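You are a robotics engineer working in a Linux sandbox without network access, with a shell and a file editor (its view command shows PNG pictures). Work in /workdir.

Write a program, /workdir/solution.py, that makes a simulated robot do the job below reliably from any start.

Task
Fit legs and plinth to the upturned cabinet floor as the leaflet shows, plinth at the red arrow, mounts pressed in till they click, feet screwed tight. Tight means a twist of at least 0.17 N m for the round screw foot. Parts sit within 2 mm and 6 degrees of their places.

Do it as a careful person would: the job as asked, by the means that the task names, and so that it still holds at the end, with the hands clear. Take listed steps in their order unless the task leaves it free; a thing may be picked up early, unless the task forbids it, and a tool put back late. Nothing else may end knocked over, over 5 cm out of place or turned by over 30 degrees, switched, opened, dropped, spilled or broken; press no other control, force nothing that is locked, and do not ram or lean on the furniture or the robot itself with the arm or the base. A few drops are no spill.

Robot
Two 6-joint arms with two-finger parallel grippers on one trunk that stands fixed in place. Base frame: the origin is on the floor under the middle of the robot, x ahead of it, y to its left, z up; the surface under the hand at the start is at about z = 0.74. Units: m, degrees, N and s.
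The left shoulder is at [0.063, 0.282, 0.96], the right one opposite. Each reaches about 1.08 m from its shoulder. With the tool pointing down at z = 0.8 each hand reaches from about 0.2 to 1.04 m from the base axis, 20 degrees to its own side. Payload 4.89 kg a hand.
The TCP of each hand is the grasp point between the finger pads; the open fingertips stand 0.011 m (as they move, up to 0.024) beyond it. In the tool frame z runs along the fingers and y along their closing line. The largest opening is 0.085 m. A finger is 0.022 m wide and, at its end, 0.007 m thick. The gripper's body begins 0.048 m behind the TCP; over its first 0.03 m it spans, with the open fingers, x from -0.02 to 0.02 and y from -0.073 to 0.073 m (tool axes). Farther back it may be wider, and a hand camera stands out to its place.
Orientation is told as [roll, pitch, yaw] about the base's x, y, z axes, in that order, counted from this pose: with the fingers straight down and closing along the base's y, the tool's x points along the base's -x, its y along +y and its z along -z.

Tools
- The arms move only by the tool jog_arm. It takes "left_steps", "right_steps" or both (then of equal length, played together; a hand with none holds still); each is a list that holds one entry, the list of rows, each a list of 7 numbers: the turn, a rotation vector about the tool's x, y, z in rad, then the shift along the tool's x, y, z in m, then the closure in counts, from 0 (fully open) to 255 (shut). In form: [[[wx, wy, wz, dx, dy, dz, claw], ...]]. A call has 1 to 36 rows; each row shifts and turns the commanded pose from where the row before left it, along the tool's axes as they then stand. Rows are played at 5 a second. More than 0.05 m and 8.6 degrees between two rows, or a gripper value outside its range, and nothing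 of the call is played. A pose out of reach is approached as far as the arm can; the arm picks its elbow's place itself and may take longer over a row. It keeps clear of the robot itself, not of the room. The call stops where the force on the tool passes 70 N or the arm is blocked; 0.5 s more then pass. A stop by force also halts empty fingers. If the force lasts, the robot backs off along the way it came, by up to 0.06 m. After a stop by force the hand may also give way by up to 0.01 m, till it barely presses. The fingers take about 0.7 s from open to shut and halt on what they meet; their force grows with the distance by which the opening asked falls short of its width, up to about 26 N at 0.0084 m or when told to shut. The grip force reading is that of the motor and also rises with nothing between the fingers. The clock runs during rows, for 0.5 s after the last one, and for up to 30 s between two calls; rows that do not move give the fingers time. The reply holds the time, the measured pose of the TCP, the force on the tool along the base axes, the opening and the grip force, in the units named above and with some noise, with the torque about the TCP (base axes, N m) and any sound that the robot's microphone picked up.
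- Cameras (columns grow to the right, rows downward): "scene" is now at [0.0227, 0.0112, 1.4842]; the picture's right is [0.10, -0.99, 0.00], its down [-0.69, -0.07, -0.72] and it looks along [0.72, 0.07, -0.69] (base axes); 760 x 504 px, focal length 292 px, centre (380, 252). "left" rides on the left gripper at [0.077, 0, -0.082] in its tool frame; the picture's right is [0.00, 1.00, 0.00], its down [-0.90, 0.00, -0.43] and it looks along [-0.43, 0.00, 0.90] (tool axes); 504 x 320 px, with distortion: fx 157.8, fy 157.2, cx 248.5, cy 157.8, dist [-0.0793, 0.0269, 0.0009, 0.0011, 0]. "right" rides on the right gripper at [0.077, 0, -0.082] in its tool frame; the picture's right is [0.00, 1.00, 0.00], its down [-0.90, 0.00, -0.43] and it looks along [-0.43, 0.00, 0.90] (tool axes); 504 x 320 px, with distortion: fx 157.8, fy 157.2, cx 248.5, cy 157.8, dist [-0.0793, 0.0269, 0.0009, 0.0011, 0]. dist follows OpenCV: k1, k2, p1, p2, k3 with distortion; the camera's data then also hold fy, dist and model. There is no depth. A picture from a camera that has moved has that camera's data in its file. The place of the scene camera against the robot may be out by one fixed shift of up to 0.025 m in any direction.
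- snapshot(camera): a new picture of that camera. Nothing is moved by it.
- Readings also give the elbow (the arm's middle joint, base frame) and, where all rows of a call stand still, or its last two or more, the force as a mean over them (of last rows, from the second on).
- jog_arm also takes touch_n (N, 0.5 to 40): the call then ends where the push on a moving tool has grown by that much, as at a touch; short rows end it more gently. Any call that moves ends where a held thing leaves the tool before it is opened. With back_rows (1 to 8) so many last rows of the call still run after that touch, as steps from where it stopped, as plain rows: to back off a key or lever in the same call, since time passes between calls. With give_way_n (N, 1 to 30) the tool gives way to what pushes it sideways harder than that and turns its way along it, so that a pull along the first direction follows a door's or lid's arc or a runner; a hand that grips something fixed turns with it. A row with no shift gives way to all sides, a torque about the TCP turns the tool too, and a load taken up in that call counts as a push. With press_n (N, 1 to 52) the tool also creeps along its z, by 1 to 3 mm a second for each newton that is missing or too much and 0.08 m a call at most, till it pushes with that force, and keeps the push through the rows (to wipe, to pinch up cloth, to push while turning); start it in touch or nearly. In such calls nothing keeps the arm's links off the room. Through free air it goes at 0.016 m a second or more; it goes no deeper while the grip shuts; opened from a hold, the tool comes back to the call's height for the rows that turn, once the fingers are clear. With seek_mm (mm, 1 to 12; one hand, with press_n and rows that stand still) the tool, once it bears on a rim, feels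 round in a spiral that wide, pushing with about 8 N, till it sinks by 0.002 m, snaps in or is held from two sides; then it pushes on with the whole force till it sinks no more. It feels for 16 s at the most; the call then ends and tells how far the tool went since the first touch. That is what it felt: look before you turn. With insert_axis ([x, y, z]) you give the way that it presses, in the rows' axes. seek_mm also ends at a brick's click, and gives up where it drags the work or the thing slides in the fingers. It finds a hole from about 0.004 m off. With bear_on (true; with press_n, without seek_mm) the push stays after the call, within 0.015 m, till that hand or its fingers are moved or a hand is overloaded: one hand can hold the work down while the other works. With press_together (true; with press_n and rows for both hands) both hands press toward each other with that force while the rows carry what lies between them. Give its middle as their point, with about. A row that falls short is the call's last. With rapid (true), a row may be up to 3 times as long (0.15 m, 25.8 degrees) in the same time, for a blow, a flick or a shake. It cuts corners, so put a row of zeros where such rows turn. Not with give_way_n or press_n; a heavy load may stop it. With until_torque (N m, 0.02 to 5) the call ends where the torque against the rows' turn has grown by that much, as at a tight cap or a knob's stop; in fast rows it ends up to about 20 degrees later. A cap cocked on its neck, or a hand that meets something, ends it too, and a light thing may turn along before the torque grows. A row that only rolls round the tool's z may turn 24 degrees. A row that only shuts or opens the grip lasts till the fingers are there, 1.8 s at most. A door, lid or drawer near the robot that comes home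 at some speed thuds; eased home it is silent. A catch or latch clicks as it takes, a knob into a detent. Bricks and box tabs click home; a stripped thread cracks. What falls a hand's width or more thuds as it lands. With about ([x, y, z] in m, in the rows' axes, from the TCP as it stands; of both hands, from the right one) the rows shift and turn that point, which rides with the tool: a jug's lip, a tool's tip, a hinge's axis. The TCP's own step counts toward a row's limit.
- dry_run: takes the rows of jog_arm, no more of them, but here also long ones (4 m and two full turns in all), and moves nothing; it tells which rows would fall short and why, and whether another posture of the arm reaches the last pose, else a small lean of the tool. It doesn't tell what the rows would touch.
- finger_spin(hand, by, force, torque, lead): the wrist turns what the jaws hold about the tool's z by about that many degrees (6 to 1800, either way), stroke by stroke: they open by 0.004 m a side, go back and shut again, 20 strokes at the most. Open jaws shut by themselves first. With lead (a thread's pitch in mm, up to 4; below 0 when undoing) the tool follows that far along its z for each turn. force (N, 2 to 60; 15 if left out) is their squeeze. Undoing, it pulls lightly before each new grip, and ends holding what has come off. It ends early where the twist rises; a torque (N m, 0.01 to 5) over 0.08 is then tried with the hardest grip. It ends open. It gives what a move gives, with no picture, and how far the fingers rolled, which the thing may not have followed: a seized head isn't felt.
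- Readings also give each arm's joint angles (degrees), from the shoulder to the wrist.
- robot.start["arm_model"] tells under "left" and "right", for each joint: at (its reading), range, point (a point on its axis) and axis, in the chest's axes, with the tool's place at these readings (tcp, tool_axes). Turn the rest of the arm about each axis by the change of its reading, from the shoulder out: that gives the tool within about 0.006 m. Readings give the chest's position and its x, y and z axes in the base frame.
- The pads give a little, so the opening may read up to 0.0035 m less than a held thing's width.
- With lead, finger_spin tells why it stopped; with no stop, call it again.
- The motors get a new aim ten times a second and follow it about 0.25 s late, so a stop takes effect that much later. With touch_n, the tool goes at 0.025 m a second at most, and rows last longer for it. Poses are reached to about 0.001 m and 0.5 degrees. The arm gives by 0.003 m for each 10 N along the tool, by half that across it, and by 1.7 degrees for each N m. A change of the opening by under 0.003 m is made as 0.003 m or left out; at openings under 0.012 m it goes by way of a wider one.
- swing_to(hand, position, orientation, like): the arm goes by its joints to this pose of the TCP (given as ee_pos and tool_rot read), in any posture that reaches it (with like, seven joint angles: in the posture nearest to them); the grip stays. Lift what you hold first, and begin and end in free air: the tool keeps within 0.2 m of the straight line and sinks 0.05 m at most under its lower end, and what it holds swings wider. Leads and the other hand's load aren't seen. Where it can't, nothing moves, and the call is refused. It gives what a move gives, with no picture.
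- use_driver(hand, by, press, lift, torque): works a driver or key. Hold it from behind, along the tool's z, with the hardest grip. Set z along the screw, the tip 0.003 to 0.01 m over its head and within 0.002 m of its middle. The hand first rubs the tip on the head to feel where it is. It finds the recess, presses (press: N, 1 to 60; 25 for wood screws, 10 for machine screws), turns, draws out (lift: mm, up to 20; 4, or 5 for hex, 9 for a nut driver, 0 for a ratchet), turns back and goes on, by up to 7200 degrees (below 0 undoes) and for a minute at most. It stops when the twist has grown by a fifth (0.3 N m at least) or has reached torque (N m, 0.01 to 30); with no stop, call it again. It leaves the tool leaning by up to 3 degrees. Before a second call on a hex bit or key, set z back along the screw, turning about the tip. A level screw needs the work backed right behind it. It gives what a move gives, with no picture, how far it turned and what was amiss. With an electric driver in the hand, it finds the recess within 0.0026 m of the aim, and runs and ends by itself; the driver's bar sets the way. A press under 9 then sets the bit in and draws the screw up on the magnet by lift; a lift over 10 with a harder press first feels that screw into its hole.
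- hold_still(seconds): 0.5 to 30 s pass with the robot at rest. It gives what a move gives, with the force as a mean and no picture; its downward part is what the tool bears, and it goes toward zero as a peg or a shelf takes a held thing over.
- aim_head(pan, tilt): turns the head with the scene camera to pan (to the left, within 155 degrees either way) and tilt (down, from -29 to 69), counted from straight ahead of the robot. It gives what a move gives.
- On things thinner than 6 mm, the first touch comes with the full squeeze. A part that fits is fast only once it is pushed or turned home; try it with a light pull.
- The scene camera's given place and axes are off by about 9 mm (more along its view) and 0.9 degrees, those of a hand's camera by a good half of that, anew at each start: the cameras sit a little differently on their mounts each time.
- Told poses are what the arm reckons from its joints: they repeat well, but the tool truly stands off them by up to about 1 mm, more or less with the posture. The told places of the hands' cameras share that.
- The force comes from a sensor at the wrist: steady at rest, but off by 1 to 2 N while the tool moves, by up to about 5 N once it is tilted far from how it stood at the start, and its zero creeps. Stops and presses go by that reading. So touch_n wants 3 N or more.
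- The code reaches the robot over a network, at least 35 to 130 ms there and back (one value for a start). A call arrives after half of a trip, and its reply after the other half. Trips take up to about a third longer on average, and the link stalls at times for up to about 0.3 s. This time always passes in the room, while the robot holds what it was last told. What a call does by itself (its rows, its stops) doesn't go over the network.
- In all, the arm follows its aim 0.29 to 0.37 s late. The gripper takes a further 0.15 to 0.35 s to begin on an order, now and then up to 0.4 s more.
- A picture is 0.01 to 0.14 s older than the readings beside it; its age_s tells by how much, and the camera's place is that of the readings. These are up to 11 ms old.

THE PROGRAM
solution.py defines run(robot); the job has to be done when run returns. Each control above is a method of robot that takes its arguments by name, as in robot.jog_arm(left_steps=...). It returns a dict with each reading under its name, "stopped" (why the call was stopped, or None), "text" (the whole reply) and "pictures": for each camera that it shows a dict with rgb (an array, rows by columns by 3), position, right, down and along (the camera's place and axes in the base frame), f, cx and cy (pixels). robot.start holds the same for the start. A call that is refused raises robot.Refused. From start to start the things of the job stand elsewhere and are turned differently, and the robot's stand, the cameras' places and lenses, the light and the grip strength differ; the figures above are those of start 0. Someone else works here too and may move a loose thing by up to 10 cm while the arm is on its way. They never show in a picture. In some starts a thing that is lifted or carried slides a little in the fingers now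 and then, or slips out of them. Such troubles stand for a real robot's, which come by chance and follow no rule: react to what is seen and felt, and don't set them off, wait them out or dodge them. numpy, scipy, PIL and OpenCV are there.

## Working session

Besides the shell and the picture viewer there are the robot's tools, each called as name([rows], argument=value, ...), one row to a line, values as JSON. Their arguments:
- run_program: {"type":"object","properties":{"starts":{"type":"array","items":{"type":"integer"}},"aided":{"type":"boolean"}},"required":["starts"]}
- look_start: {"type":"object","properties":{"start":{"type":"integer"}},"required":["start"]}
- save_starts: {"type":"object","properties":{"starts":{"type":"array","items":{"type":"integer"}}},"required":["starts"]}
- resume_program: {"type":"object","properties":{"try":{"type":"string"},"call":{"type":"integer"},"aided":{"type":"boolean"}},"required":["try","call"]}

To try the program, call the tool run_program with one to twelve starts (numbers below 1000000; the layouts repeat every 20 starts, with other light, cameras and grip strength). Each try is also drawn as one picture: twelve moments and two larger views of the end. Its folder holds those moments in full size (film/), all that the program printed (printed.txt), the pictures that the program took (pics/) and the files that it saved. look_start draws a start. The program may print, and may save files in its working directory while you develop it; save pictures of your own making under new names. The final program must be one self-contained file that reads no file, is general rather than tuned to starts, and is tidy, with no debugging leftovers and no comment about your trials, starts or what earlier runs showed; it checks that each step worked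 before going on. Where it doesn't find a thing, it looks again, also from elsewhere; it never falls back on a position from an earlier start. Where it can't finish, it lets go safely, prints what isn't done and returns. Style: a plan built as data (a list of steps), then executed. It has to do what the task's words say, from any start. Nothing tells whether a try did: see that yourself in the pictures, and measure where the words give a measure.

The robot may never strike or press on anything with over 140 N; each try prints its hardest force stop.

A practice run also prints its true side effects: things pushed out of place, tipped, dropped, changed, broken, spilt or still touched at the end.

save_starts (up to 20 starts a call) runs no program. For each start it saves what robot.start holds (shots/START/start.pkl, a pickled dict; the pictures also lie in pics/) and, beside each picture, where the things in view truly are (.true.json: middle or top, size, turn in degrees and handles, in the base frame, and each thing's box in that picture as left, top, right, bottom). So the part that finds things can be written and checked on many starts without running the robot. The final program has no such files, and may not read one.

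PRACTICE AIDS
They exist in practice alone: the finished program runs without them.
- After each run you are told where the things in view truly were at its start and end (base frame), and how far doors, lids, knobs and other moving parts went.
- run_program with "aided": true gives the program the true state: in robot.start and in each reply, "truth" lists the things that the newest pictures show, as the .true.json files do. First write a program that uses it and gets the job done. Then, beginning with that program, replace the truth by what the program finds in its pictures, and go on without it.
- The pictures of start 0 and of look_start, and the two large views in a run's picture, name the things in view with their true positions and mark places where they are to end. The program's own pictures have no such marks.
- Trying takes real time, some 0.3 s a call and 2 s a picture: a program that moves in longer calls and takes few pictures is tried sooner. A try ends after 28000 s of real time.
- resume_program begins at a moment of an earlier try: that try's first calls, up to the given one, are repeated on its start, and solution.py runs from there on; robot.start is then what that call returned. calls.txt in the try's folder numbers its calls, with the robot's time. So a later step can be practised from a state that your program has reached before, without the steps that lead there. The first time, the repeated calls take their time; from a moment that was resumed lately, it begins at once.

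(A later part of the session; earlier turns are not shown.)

View /workdir/pics/a.png

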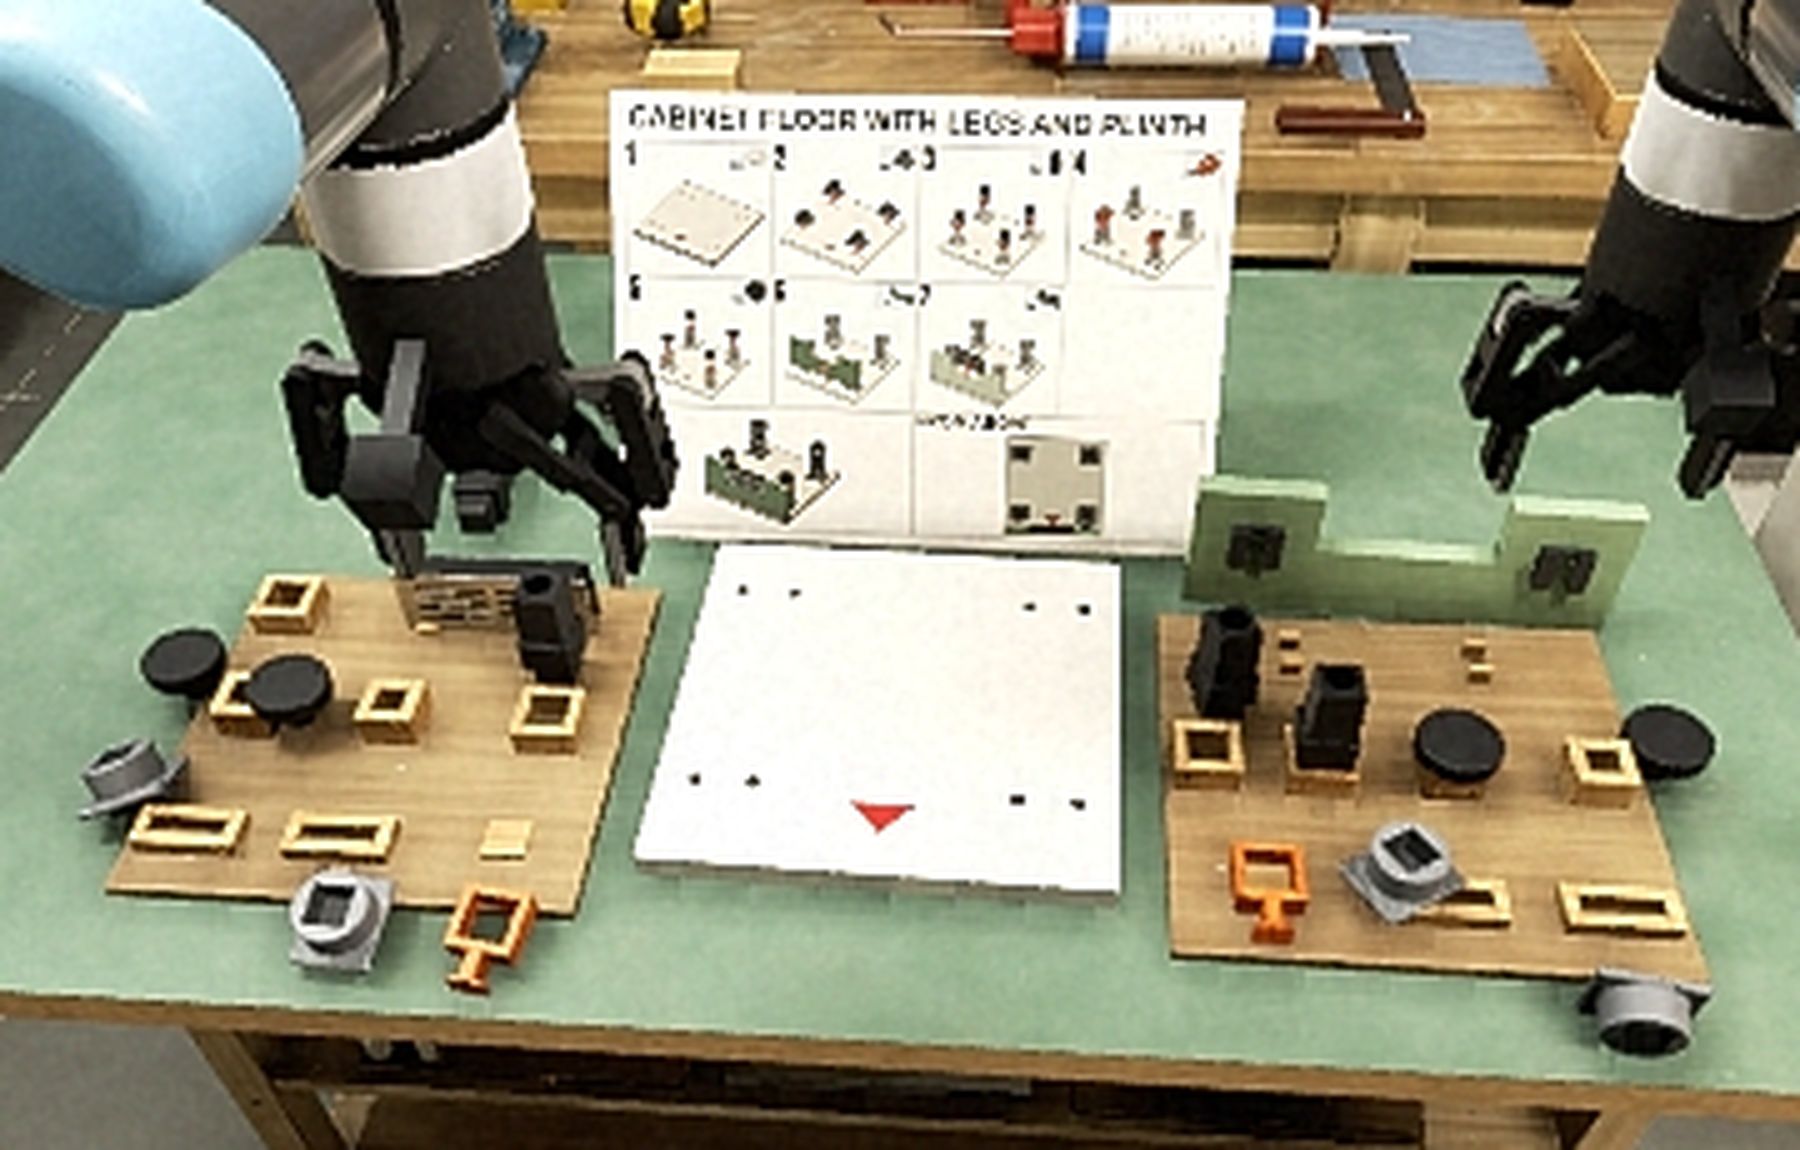

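```bash
cd /workdir; tail -n +201 all.txt
```

```text
  square black leg         [0.748, -0.266, 0.79] yaw -85.0 tilt 0 [0.75, 0.831]  
  square black leg         [0.803, -0.36, 0.789] yaw -13.0 tilt 0 [0.749, 0.83]  
  square black leg         [0.895, 0.469, 0.757] yaw -8.0 tilt 90 [0.74, 0.774]  
  upturned cabinet floor   [0.74, -0.064, 0.75] yaw 179.0 tilt 0 [0.74, 0.76]  
== start 12 16
  green plinth             [0.977, -0.335, 0.798] yaw -90.0 tilt 0 [0.749, 0.847]  
  grey leg mount           [0.727, 0.384, 0.762] yaw -121.0 tilt 27 [0.73, 0.795]  
  grey leg mount           [0.729, 0.272, 0.762] yaw 111.0 tilt 27 [0.73, 0.795]  
  grey leg mount           [0.777, -0.345, 0.768] yaw -90.0 tilt 0 [0.75, 0.787]  
  grey leg mount           [0.814, -0.458, 0.768] yaw 31.0 tilt 2 [0.748, 0.788]  
  orange plinth catch      [0.736, 0.191, 0.757] yaw 78.0 tilt 17 [0.74, 0.774]  
  orange plinth catch      [0.775, -0.245, 0.757] yaw -90.0 tilt 0 [0.749, 0.765]  
  round screw foot         [0.84, 0.32, 0.767] yaw -2.0 tilt 2 [0.748, 0.787]  
  round screw foot         [0.885, -0.331, 0.767] yaw 75.0 tilt 3 [0.748, 0.787]  
  round screw foot         [0.932, 0.361, 0.767] yaw 70.0 tilt 0 [0.749, 0.785]  
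  silver plinth vent       [0.973, 0.25, 0.774] yaw -90.0 tilt 0 [0.749, 0.799]  
  square black leg         [0.842, -0.256, 0.79] yaw -10.0 tilt 3 [0.749, 0.831]  
  square black leg         [0.911, -0.23, 0.79] yaw -165.0 tilt 2 [0.749, 0.831]  
  square black leg         [0.913, 0.203, 0.789] yaw -1.0 tilt 0 [0.749, 0.83]  
  square black leg         [1.106, 0.339, 0.757] yaw 160.0 tilt 90 [0.74, 0.774]  
  upturned cabinet floor   [0.882, -0.033, 0.75] yaw -90.0 tilt 0 [0.74, 0.76]  
== start 13 16
  green plinth             [0.788, -0.294, 0.798] yaw -92.0 tilt 0 [0.749, 0.847]  
  grey leg mount           [0.522, 0.343, 0.758] yaw 86.0 tilt 29 [0.73, 0.785]  
  grey leg mount           [0.54, -0.443, 0.758] yaw -31.0 tilt 29 [0.73, 0.785]  
  grey leg mount           [0.566, 0.488, 0.763] yaw 19.0 tilt 28 [0.73, 0.795]  
  grey leg mount           [0.588, -0.296, 0.768] yaw -92.0 tilt 0 [0.75, 0.787]  
  orange plinth catch      [0.575, 0.25, 0.757] yaw -90.0 tilt 0 [0.749, 0.765]  
  orange plinth catch      [0.59, -0.196, 0.757] yaw -92.0 tilt 0 [0.749, 0.765]  
  round screw foot         [0.672, 0.492, 0.762] yaw -29.0 tilt 73 [0.723, 0.801]  
  round screw foot         [0.685, -0.316, 0.768] yaw -92.0 tilt 0 [0.75, 0.786]  
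  round screw foot         [0.708, 0.361, 0.767] yaw -132.0 tilt 3 [0.748, 0.787]  
  silver plinth vent       [0.828, 0.315, 0.772] yaw 176.0 tilt 7 [0.74, 0.805]  
  square black leg         [0.656, -0.176, 0.79] yaw -7.0 tilt 2 [0.749, 0.831]  
  square black leg         [0.683, 0.282, 0.79] yaw 33.0 tilt 2 [0.749, 0.831]  
  square black leg         [0.688, -0.238, 0.79] yaw -92.0 tilt 0 [0.75, 0.831]  
  square black leg         [0.925, 0.434, 0.757] yaw -157.0 tilt 90 [0.74, 0.774]  
  upturned cabinet floor   [0.69, 0.026, 0.75] yaw -92.0 tilt 0 [0.74, 0.76]  
== start 14 16
  green plinth             [0.793, -0.194, 0.798] yaw -88.0 tilt 0 [0.749, 0.847]  
  grey leg mount           [0.525, -0.304, 0.763] yaw 109.0 tilt 96 [0.738, 0.788]  
  grey leg mount           [0.551, -0.211, 0.762] yaw -38.0 tilt 27 [0.73, 0.795]  
  grey leg mount           [0.567, 0.48, 0.768] yaw 75.0 tilt 6 [0.747, 0.79]  
  grey leg mount           [0.597, 0.583, 0.763] yaw 144.0 tilt 30 [0.73, 0.795]  
  orange plinth catch      [0.581, 0.349, 0.757] yaw -91.0 tilt 0 [0.749, 0.765]  
  orange plinth catch      [0.588, -0.11, 0.757] yaw -88.0 tilt 0 [0.749, 0.765]  
  round screw foot         [0.682, 0.442, 0.768] yaw -91.0 tilt 0 [0.75, 0.786]  
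  round screw foot         [0.683, 0.536, 0.768] yaw -91.0 tilt 0 [0.75, 0.786]  
  round screw foot         [0.691, -0.223, 0.768] yaw -88.0 tilt 0 [0.75, 0.786]  
  silver plinth vent       [0.779, 0.397, 0.774] yaw -91.0 tilt 0 [0.749, 0.799]  
  square black leg         [0.681, 0.342, 0.79] yaw -91.0 tilt 0 [0.75, 0.831]  
  square black leg         [0.687, -0.077, 0.79] yaw -88.0 tilt 0 [0.75, 0.831]  
  square black leg         [0.689, -0.145, 0.79] yaw -88.0 tilt 0 [0.75, 0.831]  
  square black leg         [0.753, 0.498, 0.789] yaw 163.0 tilt 0 [0.749, 0.83]  
  upturned cabinet floor   [0.668, 0.126, 0.75] yaw -94.0 tilt 0 [0.74, 0.76]  
== start 15 16
  green plinth             [0.794, -0.199, 0.798] yaw -94.0 tilt 0 [0.749, 0.847]  
  grey leg mount           [0.511, 0.425, 0.758] yaw -48.0 tilt 29 [0.73, 0.785]  
  grey leg mount           [0.519, 0.531, 0.761] yaw 67.0 tilt 27 [0.73, 0.792]  
  grey leg mount           [0.593, -0.196, 0.768] yaw -94.0 tilt 0 [0.75, 0.787]  
  grey leg mount           [0.624, -0.289, 0.767] yaw 103.0 tilt 29 [0.739, 0.794]  
  orange plinth catch      [0.522, 0.349, 0.754] yaw -108.0 tilt 12 [0.739, 0.769]  
  orange plinth catch      [0.597, -0.096, 0.757] yaw -94.0 tilt 0 [0.749, 0.765]  
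  round screw foot         [0.69, -0.218, 0.768] yaw -94.0 tilt 0 [0.75, 0.786]  
  round screw foot         [0.701, 0.409, 0.767] yaw 101.0 tilt 2 [0.748, 0.787]  
  round screw foot         [0.826, 0.464, 0.758] yaw 96.0 tilt 0 [0.74, 0.776]  
  silver plinth vent       [0.773, 0.4, 0.774] yaw -90.0 tilt 0 [0.749, 0.799]  
  square black leg         [0.622, 0.373, 0.789] yaw -79.0 tilt 0 [0.749, 0.83]  
  square black leg         [0.695, -0.14, 0.79] yaw -94.0 tilt 0 [0.75, 0.831]  
  square black leg         [0.699, -0.073, 0.79] yaw -94.0 tilt 0 [0.75, 0.831]  
  square black leg         [0.771, 0.548, 0.79] yaw -90.0 tilt 0 [0.75, 0.831]  
  upturned cabinet floor   [0.685, 0.13, 0.75] yaw -90.0 tilt 0 [0.74, 0.76]  
== start 16 16
  green plinth             [0.848, -0.327, 0.798] yaw -93.0 tilt 0 [0.749, 0.847]  
  grey leg mount           [0.637, 0.411, 0.762] yaw -44.0 tilt 27 [0.73, 0.795]  
  grey leg mount           [0.647, -0.345, 0.768] yaw -93.0 tilt 0 [0.75, 0.787]  
  grey leg mount           [0.677, 0.298, 0.768] yaw -90.0 tilt 0 [0.75, 0.787]  
  grey leg mount           [0.68, -0.429, 0.767] yaw 90.0 tilt 29 [0.739, 0.794]  
  orange plinth catch      [0.65, -0.245, 0.757] yaw -93.0 tilt 0 [0.749, 0.765]  
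  orange plinth catch      [0.675, 0.2, 0.757] yaw -90.0 tilt 0 [0.749, 0.765]  
  round screw foot         [0.747, 0.416, 0.767] yaw -50.0 tilt 3 [0.748, 0.787]  
  round screw foot         [0.771, -0.366, 0.768] yaw -81.0 tilt 3 [0.748, 0.787]  
  round screw foot         [0.776, 0.326, 0.767] yaw -79.0 tilt 3 [0.748, 0.787]  
  silver plinth vent       [0.961, 0.294, 0.751] yaw 96.0 tilt 90 [0.74, 0.762]  
  square black leg         [0.748, -0.289, 0.79] yaw -93.0 tilt 0 [0.75, 0.831]  
  square black leg         [0.752, -0.221, 0.79] yaw -93.0 tilt 0 [0.75, 0.831]  
  square black leg         [0.825, 0.219, 0.789] yaw -120.0 tilt 0 [0.749, 0.83]  
  square black leg         [0.845, 0.348, 0.789] yaw -132.0 tilt 0 [0.749, 0.83]  
  upturned cabinet floor   [0.785, -0.02, 0.75] yaw -90.0 tilt 0 [0.74, 0.76]  
== start 17 16
  green plinth             [0.872, -0.301, 0.798] yaw -92.0 tilt 0 [0.749, 0.847]  
  grey leg mount           [0.623, 0.334, 0.758] yaw -91.0 tilt 0 [0.74, 0.777]  
  grey leg mount           [0.667, -0.398, 0.768] yaw -92.0 tilt 0 [0.75, 0.787]  
  grey leg mount           [0.671, -0.304, 0.768] yaw -92.0 tilt 0 [0.75, 0.787]  
  grey leg mount           [0.714, 0.477, 0.763] yaw 89.0 tilt 20 [0.733, 0.793]  
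  orange plinth catch      [0.672, -0.204, 0.757] yaw -92.0 tilt 0 [0.749, 0.765]  
  orange plinth catch      [0.755, 0.296, 0.757] yaw 175.0 tilt 0 [0.749, 0.765]  
  round screw foot         [0.768, -0.323, 0.768] yaw -92.0 tilt 0 [0.75, 0.786]  
  round screw foot         [0.803, 0.438, 0.767] yaw 5.0 tilt 3 [0.748, 0.787]  
  round screw foot         [0.9, 0.438, 0.767] yaw -130.0 tilt 0 [0.749, 0.785]  
  silver plinth vent       [0.873, 0.3, 0.774] yaw -90.0 tilt 0 [0.749, 0.799]  
  square black leg         [0.771, -0.246, 0.79] yaw -92.0 tilt 0 [0.75, 0.831]  
  square black leg         [0.773, -0.178, 0.79] yaw -92.0 tilt 0 [0.75, 0.831]  
  square black leg         [0.813, 0.272, 0.789] yaw -92.0 tilt 0 [0.749, 0.83]  
  square black leg         [1.02, 0.392, 0.757] yaw -48.0 tilt 90 [0.74, 0.774]  
  upturned cabinet floor   [0.768, 0.02, 0.75] yaw -86.0 tilt 0 [0.74, 0.76]  
== start 18 16
  green plinth             [0.753, -0.399, 0.798] yaw 86.0 tilt 0 [0.749, 0.847]  
  grey leg mount           [0.552, -0.526, 0.762] yaw -122.0 tilt 27 [0.73, 0.795]  
  grey leg mount           [0.569, -0.367, 0.767] yaw 57.0 tilt 29 [0.739, 0.794]  
  grey leg mount           [0.577, 0.248, 0.768] yaw -90.0 tilt 0 [0.75, 0.787]  
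  grey leg mount           [0.577, 0.34, 0.768] yaw -90.0 tilt 0 [0.75, 0.787]  
  orange plinth catch      [0.556, 0.179, 0.757] yaw -72.0 tilt 0 [0.749, 0.765]  
  orange plinth catch      [0.588, -0.297, 0.757] yaw -91.0 tilt 0 [0.749, 0.765]  
  round screw foot         [0.648, 0.264, 0.768] yaw 34.0 tilt 3 [0.747, 0.788]  
  round screw foot         [0.687, -0.414, 0.768] yaw -91.0 tilt 0 [0.75, 0.786]  
  round screw foot         [0.705, 0.356, 0.767] yaw 151.0 tilt 3 [0.747, 0.788]  
  silver plinth vent       [0.773, 0.2, 0.774] yaw -90.0 tilt 0 [0.749, 0.799]  
  square black leg         [0.688, -0.336, 0.79] yaw -91.0 tilt 0 [0.75, 0.831]  
  square black leg         [0.689, -0.268, 0.79] yaw -91.0 tilt 0 [0.75, 0.831]  
  square black leg         [0.714, 0.153, 0.79] yaw -70.0 tilt 2 [0.749, 0.831]  
  square black leg         [0.834, 0.318, 0.78] yaw -50.0 tilt 0 [0.74, 0.821]  
  upturned cabinet floor   [0.67, -0.072, 0.75] yaw -93.0 tilt 0 [0.74, 0.76]  
== start 19 16
  green plinth             [0.977, -0.285, 0.798] yaw -90.0 tilt 0 [0.749, 0.847]  
  grey leg mount           [0.712, -0.399, 0.763] yaw -88.0 tilt 96 [0.738, 0.788]  
  grey leg mount           [0.72, 0.488, 0.758] yaw 31.0 tilt 0 [0.74, 0.777]  
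  grey leg mount           [0.728, 0.332, 0.763] yaw -109.0 tilt 53 [0.733, 0.792]  
  grey leg mount           [0.777, -0.295, 0.768] yaw -90.0 tilt 0 [0.75, 0.787]  
  orange plinth catch      [0.775, -0.195, 0.757] yaw -90.0 tilt 0 [0.749, 0.765]  
  orange plinth catch      [0.775, 0.25, 0.757] yaw -90.0 tilt 0 [0.749, 0.765]  
  round screw foot         [0.831, 0.477, 0.767] yaw -69.0 tilt 0 [0.749, 0.785]  
  round screw foot         [0.847, -0.308, 0.767] yaw 160.0 tilt 3 [0.747, 0.788]  
  round screw foot         [1.078, 0.445, 0.758] yaw -7.0 tilt 180 [0.74, 0.776]  
  silver plinth vent       [1.005, 0.296, 0.774] yaw 154.0 tilt 0 [0.749, 0.799]  
  square black leg         [0.875, -0.165, 0.79] yaw -90.0 tilt 0 [0.75, 0.831]  
  square black leg         [0.875, 0.244, 0.79] yaw -90.0 tilt 0 [0.75, 0.831]  
  square black leg         [0.923, -0.239, 0.789] yaw 40.0 tilt 0 [0.749, 0.83]  
  square black leg         [0.938, 0.404, 0.789] yaw -112.0 tilt 0 [0.749, 0.83]  
  upturned cabinet floor   [0.881, 0.025, 0.75] yaw -92.0 tilt 0 [0.74, 0.76]  
```

```bash
cd /workdir; python3 -c "
from PIL import Image
import json, numpy as np
for g in range(4):
    W=Image.new('RGB',(1800,1500))
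    for i in range(5):
        s=g*5+i
        im=Image.open(f'shots/{s}/pics/000_scene.png')
        th=json.load(open(f'shots/{s}/pics/000_scene.true.json'))['things']
        b=[t['box'] for t in th if 'floor' in t['name']][0]
        cx=(b[0]+b[2])//2; cy=(b[1]+b[3])//2
        W.paste(im.crop((cx-180,cy-120,cx+180,cy+80)).resize((900,500),Image.LANCZOS),((i%2)*900,(i//2)*500))
    W.save(f'pics/g{g}.png')
"
```

```text
(no output)
```

View /workdir/pics/g0.png

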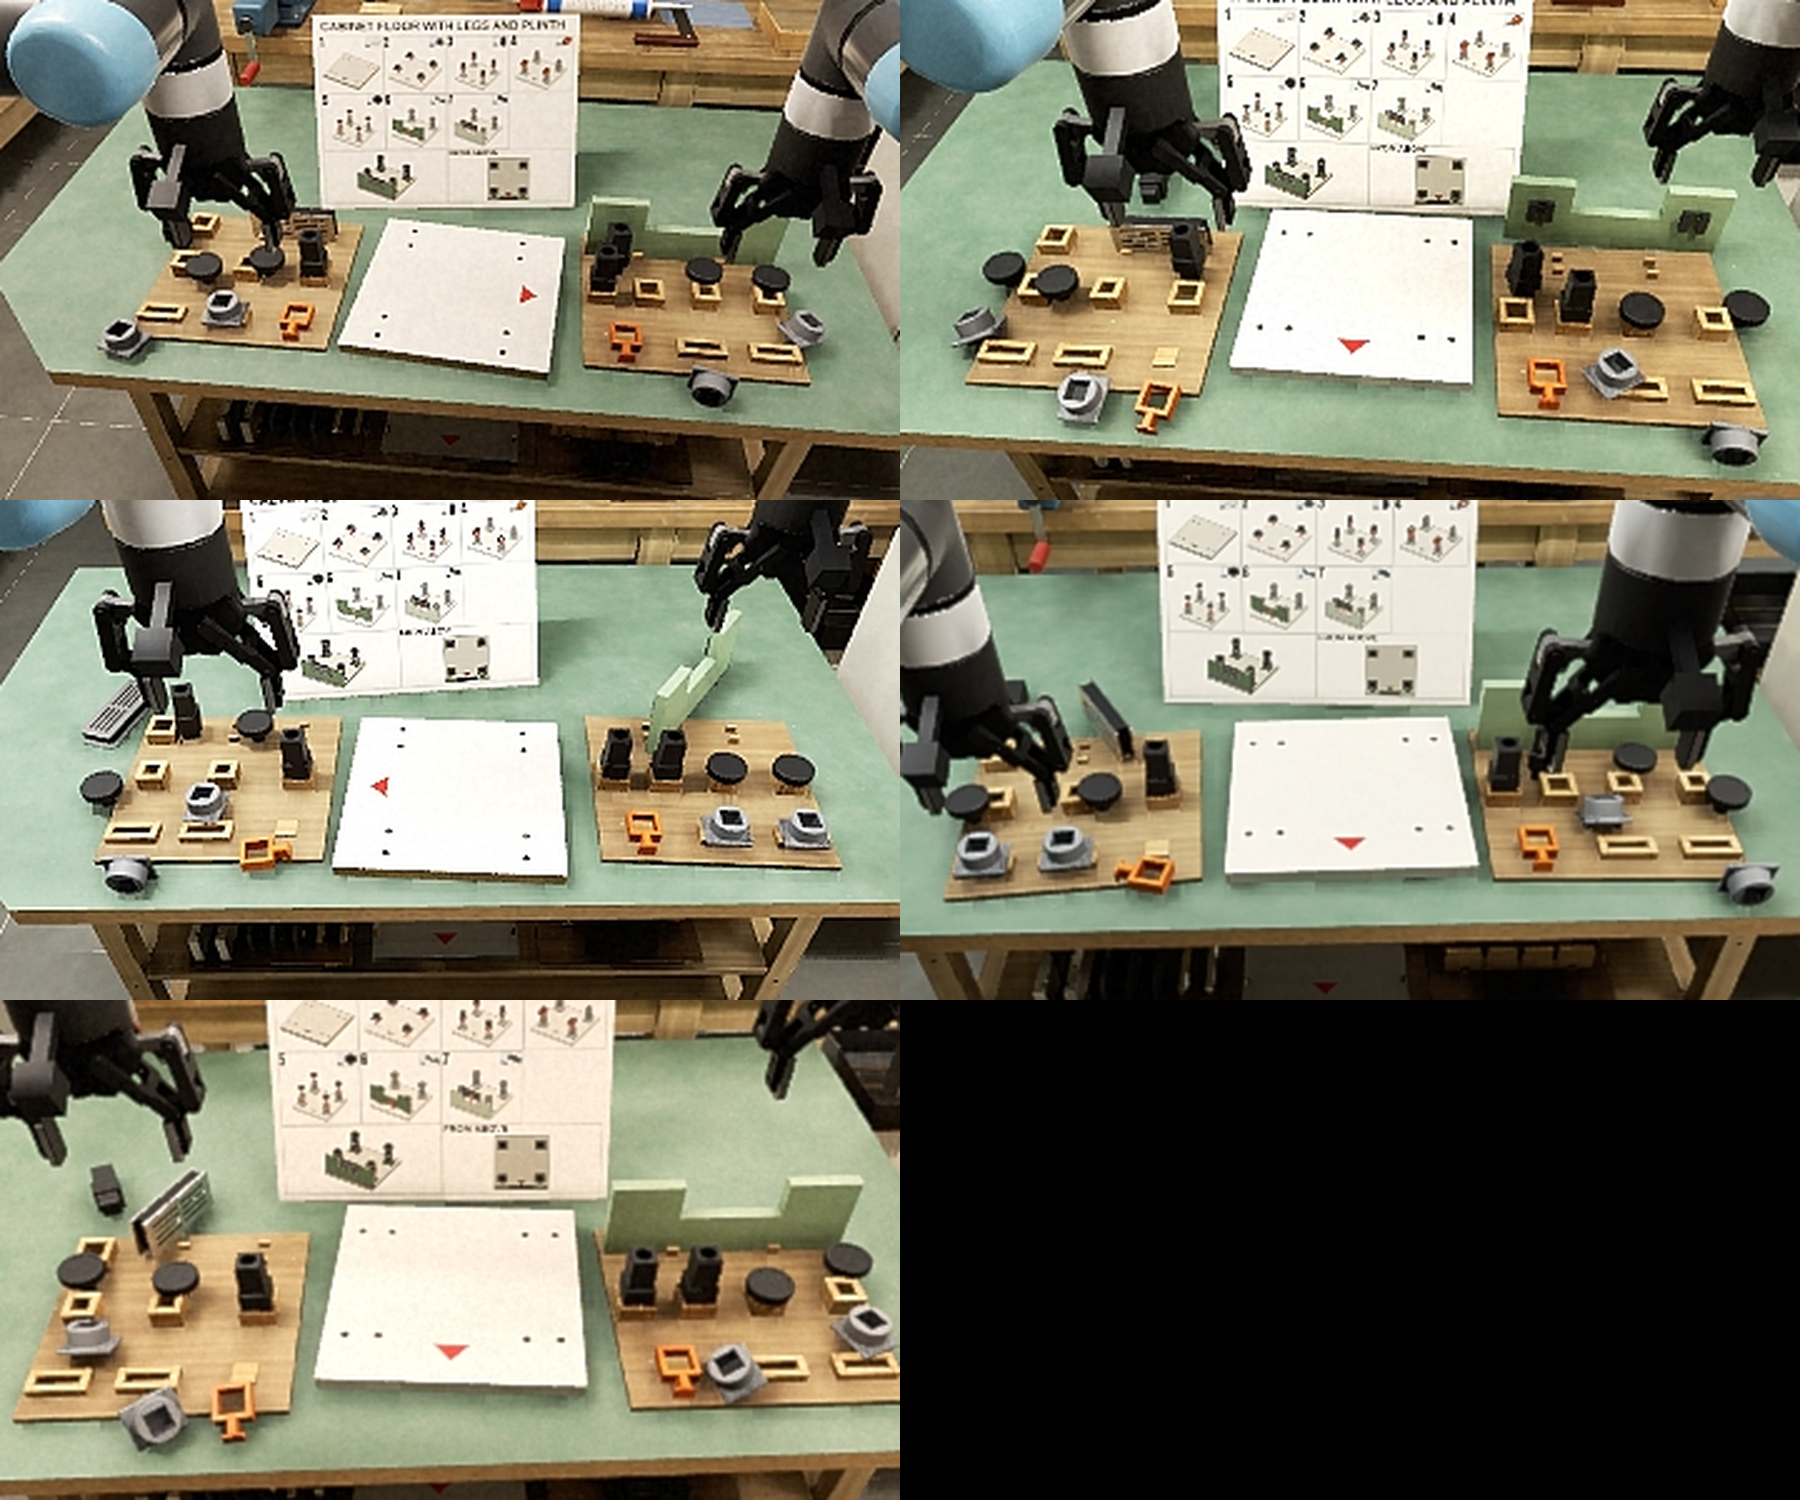

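```bash
mkdir -p /workdir/dev; cd /workdir; cat > dev/base0.py <<'EOF'
import time, pickle
import numpy as np
from scipy.spatial.transform import Rotation as Rot
R0 = np.diag([-1., 1., -1.])
def rpy_to_R(rpy): return Rot.from_euler('xyz', rpy, degrees=True).as_matrix() @ R0
def R_to_rpy(R): return Rot.from_matrix(R @ R0.T).as_euler('xyz', degrees=True)
class Arm:
    def __init__(s, robot, side):
        s.r = robot; s.side = side; s.claw = 0; s.update(robot.start)
    def update(s, rep):
        s.rep = rep
        s.p = np.array(rep[s.side + '_ee_pos']); s.R = rpy_to_R(rep[s.side + '_tool_rot'])
    def go(s, p, R, step=0.045, ang=8., **kw):
        p = np.array(p, float)
        rv = Rot.from_matrix(s.R.T @ R).as_rotvec()
        n = int(max(1, np.ceil(np.linalg.norm(p - s.p) / step), np.ceil(np.degrees(np.linalg.norm(rv)) / ang)))
        rows = []
        for i in range(n):
            Ri = s.R @ Rot.from_rotvec(rv * i / n).as_matrix()
            rows.append(list(rv / n) + list(Ri.T @ (p - s.p) / n) + [s.claw])
        for i in range(0, n, 36):
            t = time.time()
            rep = s.r.jog_arm(**{s.side + '_steps': [rows[i:i+36]]}, **kw)
            s.update(rep)
            print('go', n, 'dt %.2f' % (time.time() - t), rep['stopped'], np.round((s.p - p) * 1000, 1), np.round(np.degrees(Rot.from_matrix(s.R.T @ R).as_rotvec()), 2), list(rep['pictures']))
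        return rep
EOF
cat dev/base0.py > solution.py; cat >> solution.py <<'EOF'
def run(robot):
    L = Arm(robot, 'left'); Rr = Arm(robot, 'right')
    print(robot.start.get('truth'))
    print([a for a in dir(robot) if not a.startswith('_')])
    rep = L.go([0.6, 0.3, 1.05], rpy_to_R([0, 0, 0]))
    print(rep['text']); print(rep.keys())
    t = time.time(); rep = robot.snapshot(camera='left'); print(time.time() - t, rep['text'], rep.keys())
    rep = L.go([0.75, 0.1, 1.0], rpy_to_R([0, -30, 0]))
    robot.snapshot(camera='left')
    robot.snapshot(camera='scene')
    rep = L.go([0.85, 0.1, 0.97], rpy_to_R([0, -40, 0]))
    robot.snapshot(camera='left')
    print(rep.get('truth'))
EOF
```

```text
(no output)
```

run_program(starts=[1], aided=true)

```text
start 1: the program ran to its end; ended at 5 s after 7 calls; force stops 0; side effects: none; picture: runs/003_start1/film.png
truly, at the start (base frame, m): upturned cabinet floor middle [0.707, 0.076, 0.75], turned -91.0 degrees; square black leg middle [0.724, 0.3, 0.789], turned 85.0 degrees; square black leg middle [0.717, -0.126, 0.789], turned -161.0 degrees; square black leg middle [0.907, 0.399, 0.757], turned -169.0 degrees; square black leg middle [0.669, -0.184, 0.79], turned -90.0 degrees; orange plinth catch middle [0.512, 0.293, 0.753], turned -98.0 degrees; orange plinth catch middle [0.57, -0.145, 0.757], turned -90.0 degrees; green plinth middle [0.825, -0.251, 0.789], turned 87.0 degrees; silver plinth vent middle [0.773, 0.35, 0.774], turned -90.0 degrees; grey leg mount middle [0.607, 0.537, 0.762], turned 105.0 degrees; grey leg mount middle [0.515, 0.375, 0.763], turned 176.0 degrees; grey leg mount middle [0.581, -0.219, 0.768], turned -56.0 degrees; grey leg mount middle [0.503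, -0.332, 0.763], turned -100.0 degrees; round screw foot middle [0.704, 0.541, 0.758], turned 69.0 degrees; round screw foot middle [0.675, 0.458, 0.767], turned -74.0 degrees; round screw foot middle [0.669, -0.262, 0.768], turned -90.0 degrees
truly, at the end (base frame, m): upturned cabinet floor middle [0.707, 0.076, 0.75], turned -91.0 degrees; square black leg middle [0.724, 0.3, 0.789], turned 85.0 degrees; square black leg middle [0.717, -0.126, 0.789], turned -161.0 degrees; square black leg middle [0.907, 0.399, 0.757], turned -169.0 degrees; square black leg middle [0.669, -0.184, 0.79], turned -90.0 degrees; orange plinth catch middle [0.512, 0.293, 0.753], turned -98.0 degrees; orange plinth catch middle [0.57, -0.145, 0.757], turned -90.0 degrees; green plinth middle [0.825, -0.251, 0.789], turned 87.0 degrees; silver plinth vent middle [0.773, 0.35, 0.774], turned -90.0 degrees; grey leg mount middle [0.515, 0.375, 0.763], turned 176.0 degrees; grey leg mount middle [0.581, -0.219, 0.768], turned -56.0 degrees; grey leg mount middle [0.503, -0.332, 0.763], turned -100.0 degrees; round screw foot middle [0.669, -0.262, 0.768], turned -90.0 degrees; round screw foot middle [0.689, -0.391, 0.758], turned -72.0 degrees; legs and plinth leaflet middle [0.97, 0.08, 0.873], turned -90.0 degrees; board with the plinth middle [0.669, -0.236, 0.756], turned -90.0 degrees
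tures'])
go 6 dt 1.38 None [ 0.1 -0.1  0.5] [ 0.35 -0.    0.09] []
go 3 dt 1.00 None [-0.2  0.   0.3] [-0.16 -0.   -0.08] []
[{'name': 'upturned cabinet floor', 'centre': [0.707, 0.076, 0.75], 'size': [0.28, 0.28, 0.02], 'yaw': -91.0, 'tilt': 0, 'foot_top_z': [0.74, 0.76]}, {'name': 'square black leg', 'centre': [0.724, 0.3, 0.789], 'size': [0.034, 0.034, 0.081], 'yaw': 85.0, 'tilt': 0, 'foot_top_z': [0.749, 0.83]}, {'name': 'square black leg', 'centre': [0.717, -0.126, 0.789], 'size': [0.034, 0.034, 0.081], 'yaw': -161.0, 'tilt': 0, 'foot_top_z': [0.749, 0.83]}, {'name': 'square black leg', 'centre': [0.907, 0.399, 0.757], 'size': [0.034, 0.034, 0.081], 'yaw': -169.0, 'tilt': 90, 'foot_top_z': [0.74, 0.774]}, {'name': 'square black leg', 'centre': [0.669, -0.184, 0.79], 'size': [0.034, 0.034, 0.081], 'yaw': -90.0, 'tilt': 0, 'foot_top_z': [0.75, 0.831]}, {'name': 'orange plinth catch', 'centre': [0.512, 0.293, 0.753], 'size': [0.039, 0.059, 0.016], 'yaw': -98.0, 'tilt': 10, 'foot_top_z': [0.74, 0.766]}, {'name': 'orange plinth catch', 'centre': [0.57, -0.145, 0.757], 'size': [0.039, 0.059, 0.016], 'yaw': -90.0, 'tilt': 0, 'foot_top_z': [0.749, 0.765]}, {'name': 'green plinth', 'centre': [0.825, -0.251, 0.789], 'size': [0.28, 0.025, 0.098], 'yaw': 87.0, 'tilt': 0, 'foot_top_z': [0.74, 0.838]}, {'name': 'silver plinth vent', 'centre': [0.773, 0.35, 0.774], 'size': [0.13, 0.022, 0.05], 'yaw': -90.0, 'tilt': 0, 'foot_top_z': [0.749, 0.799]}, {'name': 'grey leg mount', 'centre': [0.607, 0.537, 0.762], 'size': [0.056, 0.046, 0.037], 'yaw': 105.0, 'tilt': 27, 'foot_top_z': [0.73, 0.795]}, {'name': 'grey leg mount', 'centre': [0.515, 0.375, 0.763], 'size': [0.056, 0.046, 0.037], 'yaw': 176.0, 'tilt': 13, 'foot_top_z': [0.738, 0.788]}, {'name': 'grey leg mount', 'centre': [0.581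, -0.219, 0.768], 'size': [0.056, 0.046, 0.037], 'yaw': -56.0, 'tilt': 0, 'foot_top_z': [0.75, 0.787]}, {'name': 'grey leg mount', 'centre': [0.503, -0.332, 0.763], 'size': [0.056, 0.046, 0.037], 'yaw': -100.0, 'tilt': 96, 'foot_top_z': [0.738, 0.788]}, {'name': 'round screw foot', 'centre': [0.704, 0.541, 0.758], 'size': [0.051, 0.051, 0.036], 'yaw': 69.0, 'tilt': 0, 'foot_top_z': [0.74, 0.776]}, {'name': 'round screw foot', 'centre': [0.675, 0.458, 0.767], 'size': [0.051, 0.051, 0.036], 'yaw': -74.0, 'tilt': 3, 'foot_top_z': [0.748, 0.787]}, {'name': 'round screw foot', 'centre': [0.669, -0.262, 0.768], 'size': [0.051, 0.051, 0.036], 'yaw': -90.0, 'tilt': 0, 'foot_top_z': [0.75, 0.786]}]
```

```bash
cd /workdir; ls -R runs/003_start1; cat runs/003_start1/calls.txt; cut -c1-600 runs/003_start1/printed.txt | head -60
```

```text
runs/003_start1:
calls.txt
film
film.png
pics
printed.txt
solution.py

runs/003_start1/film:
00_0s.png
01_0s.png
02_0s.png
03_4s.png
04_4s.png
05_4s.png
06_4s.png
07_4s.png
08_4s.png
09_5s.png
10_5s.png
11_5s.png

runs/003_start1/pics:
000_left.json
000_left.png
000_right.json
000_right.png
000_scene.json
000_scene.png
002_left.json
002_left.png
004_left.json
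004_left.png
005_scene.json
005_scene.png
007_left.json
007_left.png
1 1.4 s jog_arm
2 1.5 s snapshot
3 3.4 s jog_arm
4 3.5 s snapshot
5 3.6 s snapshot
6 5.0 s jog_arm
7 5.1 s snapshot
[{'name': 'upturned cabinet floor', 'centre': [0.707, 0.076, 0.75], 'size': [0.28, 0.28, 0.02], 'yaw': -91.0, 'tilt': 0, 'foot_top_z': [0.74, 0.76]}, {'name': 'square black leg', 'centre': [0.724, 0.3, 0.789], 'size': [0.034, 0.034, 0.081], 'yaw': 85.0, 'tilt': 0, 'foot_top_z': [0.749, 0.83]}, {'name': 'square black leg', 'centre': [0.717, -0.126, 0.789], 'size': [0.034, 0.034, 0.081], 'yaw': -161.0, 'tilt': 0, 'foot_top_z': [0.749, 0.83]}, {'name': 'square black leg', 'centre': [0.907, 0.399, 0.757], 'size': [0.034, 0.034, 0.081], 'yaw': -169.0, 'tilt': 90, 'foot_top_z': [0.74, 0.774]}, {'nam
['Refused', 'start']
go 3 dt 1.01 None [ 0.   0.6 -0.4] [-0.1 -0.1 -0.1] []
t: 1.4
left_ee_pos: [0.6, 0.3006, 1.0496]
left_tool_rot: [-0.1, 0.1, -0.1]
left_contact_force: [0.3, -0.8, 0.2]
left_torque: [0.11, 0.03, 0.0]
left_finger_gap: 0.0852
left_grip_force: 0.0
left_joint angles: [-1.6, 7.5, 0.0, 95.7, 103.0, 89.9, -1.7]
left_elbow: [0.1151, 0.4149, 1.381]
right_ee_pos: [0.6579, -0.2738, 0.9944]
right_tool_rot: [0.0, 0.0, 0.0]
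right_contact_force: [0.1, -0.3, -0.1]
right_torque: [0.04, 0.0, -0.01]
right_finger_gap: 0.0852
right_grip_force: 0.0
right_joint angles: [1.2, 17.8, 0.0, 91.3, 109.1, 90.0, 1.1]
right_elbow: [0.19, -0.41, 1.3649]
left joints allow a turn about the tool's z of: [170.0, -170.0]
chest position: [0.0001, 0.0001, 0.9599]
chest axes: [[1.0, 0.0, 0.0], [0.0, 1.0, 0.0], [0.0, 0.0, 1.0]]
head pan, tilt: [4.9, 47.2]
dict_keys(['stopped', 'text', 't', 'left_ee_pos', 'left_tool_rot', 'left_contact_force', 'left_torque', 'left_finger_gap', 'left_grip_force', 'left_joint angles', 'left_elbow', 'right_ee_pos', 'right_tool_rot', 'right_contact_force', 'right_torque', 'right_finger_gap', 'right_grip_force', 'right_joint angles', 'right_elbow', "left joints allow a turn about the tool's z of", 'chest position', 'chest axes', 'head pan, tilt', 'truth', 'pictures'])
0.9139018058776855 taken dict_keys(['stopped', 'text', 'taken', 'truth', 'pictures'])
go 6 dt 1.38 None [ 0.1 -0.1  0.5] [ 0.35 -0.    0.09] []
go 3 dt 1.00 None [-0.2  0.   0.3] [-0.16 -0.   -0.08] []
[{'name': 'upturned cabinet floor', 'centre': [0.707, 0.076, 0.75], 'size': [0.28, 0.28, 0.02], 'yaw': -91.0, 'tilt': 0, 'foot_top_z': [0.74, 0.76]}, {'name': 'square black leg', 'centre': [0.724, 0.3, 0.789], 'size': [0.034, 0.034, 0.081], 'yaw': 85.0, 'tilt': 0, 'foot_top_z': [0.749, 0.83]}, {'name': 'square black leg', 'centre': [0.717, -0.126, 0.789], 'size': [0.034, 0.034, 0.081], 'yaw': -161.0, 'tilt': 0, 'foot_top_z': [0.749, 0.83]}, {'name': 'square black leg', 'centre': [0.907, 0.399, 0.757], 'size': [0.034, 0.034, 0.081], 'yaw': -169.0, 'tilt': 90, 'foot_top_z': [0.74, 0.774]}, {'nam
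```

View /workdir/runs/003_start1/film.png

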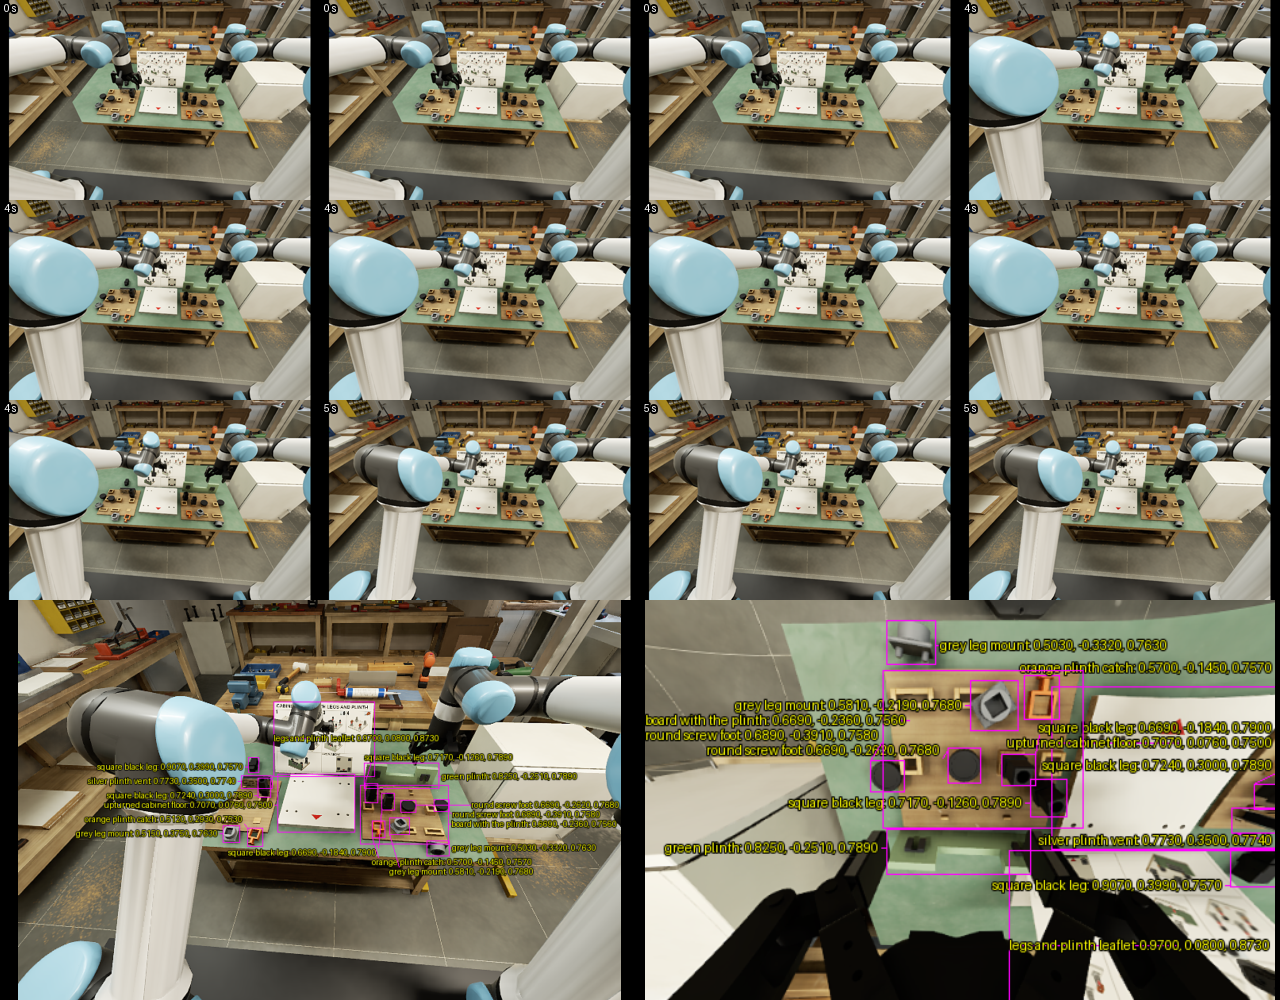

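```bash
cd /workdir; cat > dev/mont.py <<'EOF'
import sys
from PIL import Image
def mont(files, out, cols=2, scale=2, crop=None, rot=False):
    ims=[Image.open(f).convert('RGB') if isinstance(f,str) else Image.fromarray(f) for f in files]
    if crop: ims=[i.crop(crop) for i in ims]
    if rot: ims=[i.rotate(180) for i in ims]
    ims=[i.resize((int(i.width*scale),int(i.height*scale)),Image.BICUBIC) for i in ims]
    w=max(i.width for i in ims); h=max(i.height for i in ims)
    rows=(len(ims)+cols-1)//cols
    W=Image.new('RGB',(w*cols,h*rows))
    for k,i in enumerate(ims): W.paste(i,((k%cols)*w,(k//cols)*h))
    W.save(out)
EOF
python3 -c "
import sys; sys.path.insert(0,'dev')
from mont import mont
mont(['runs/003_start1/pics/007_left.png'],'pics/a.png',1,3,rot=True)"
```

```text
(no output)
```

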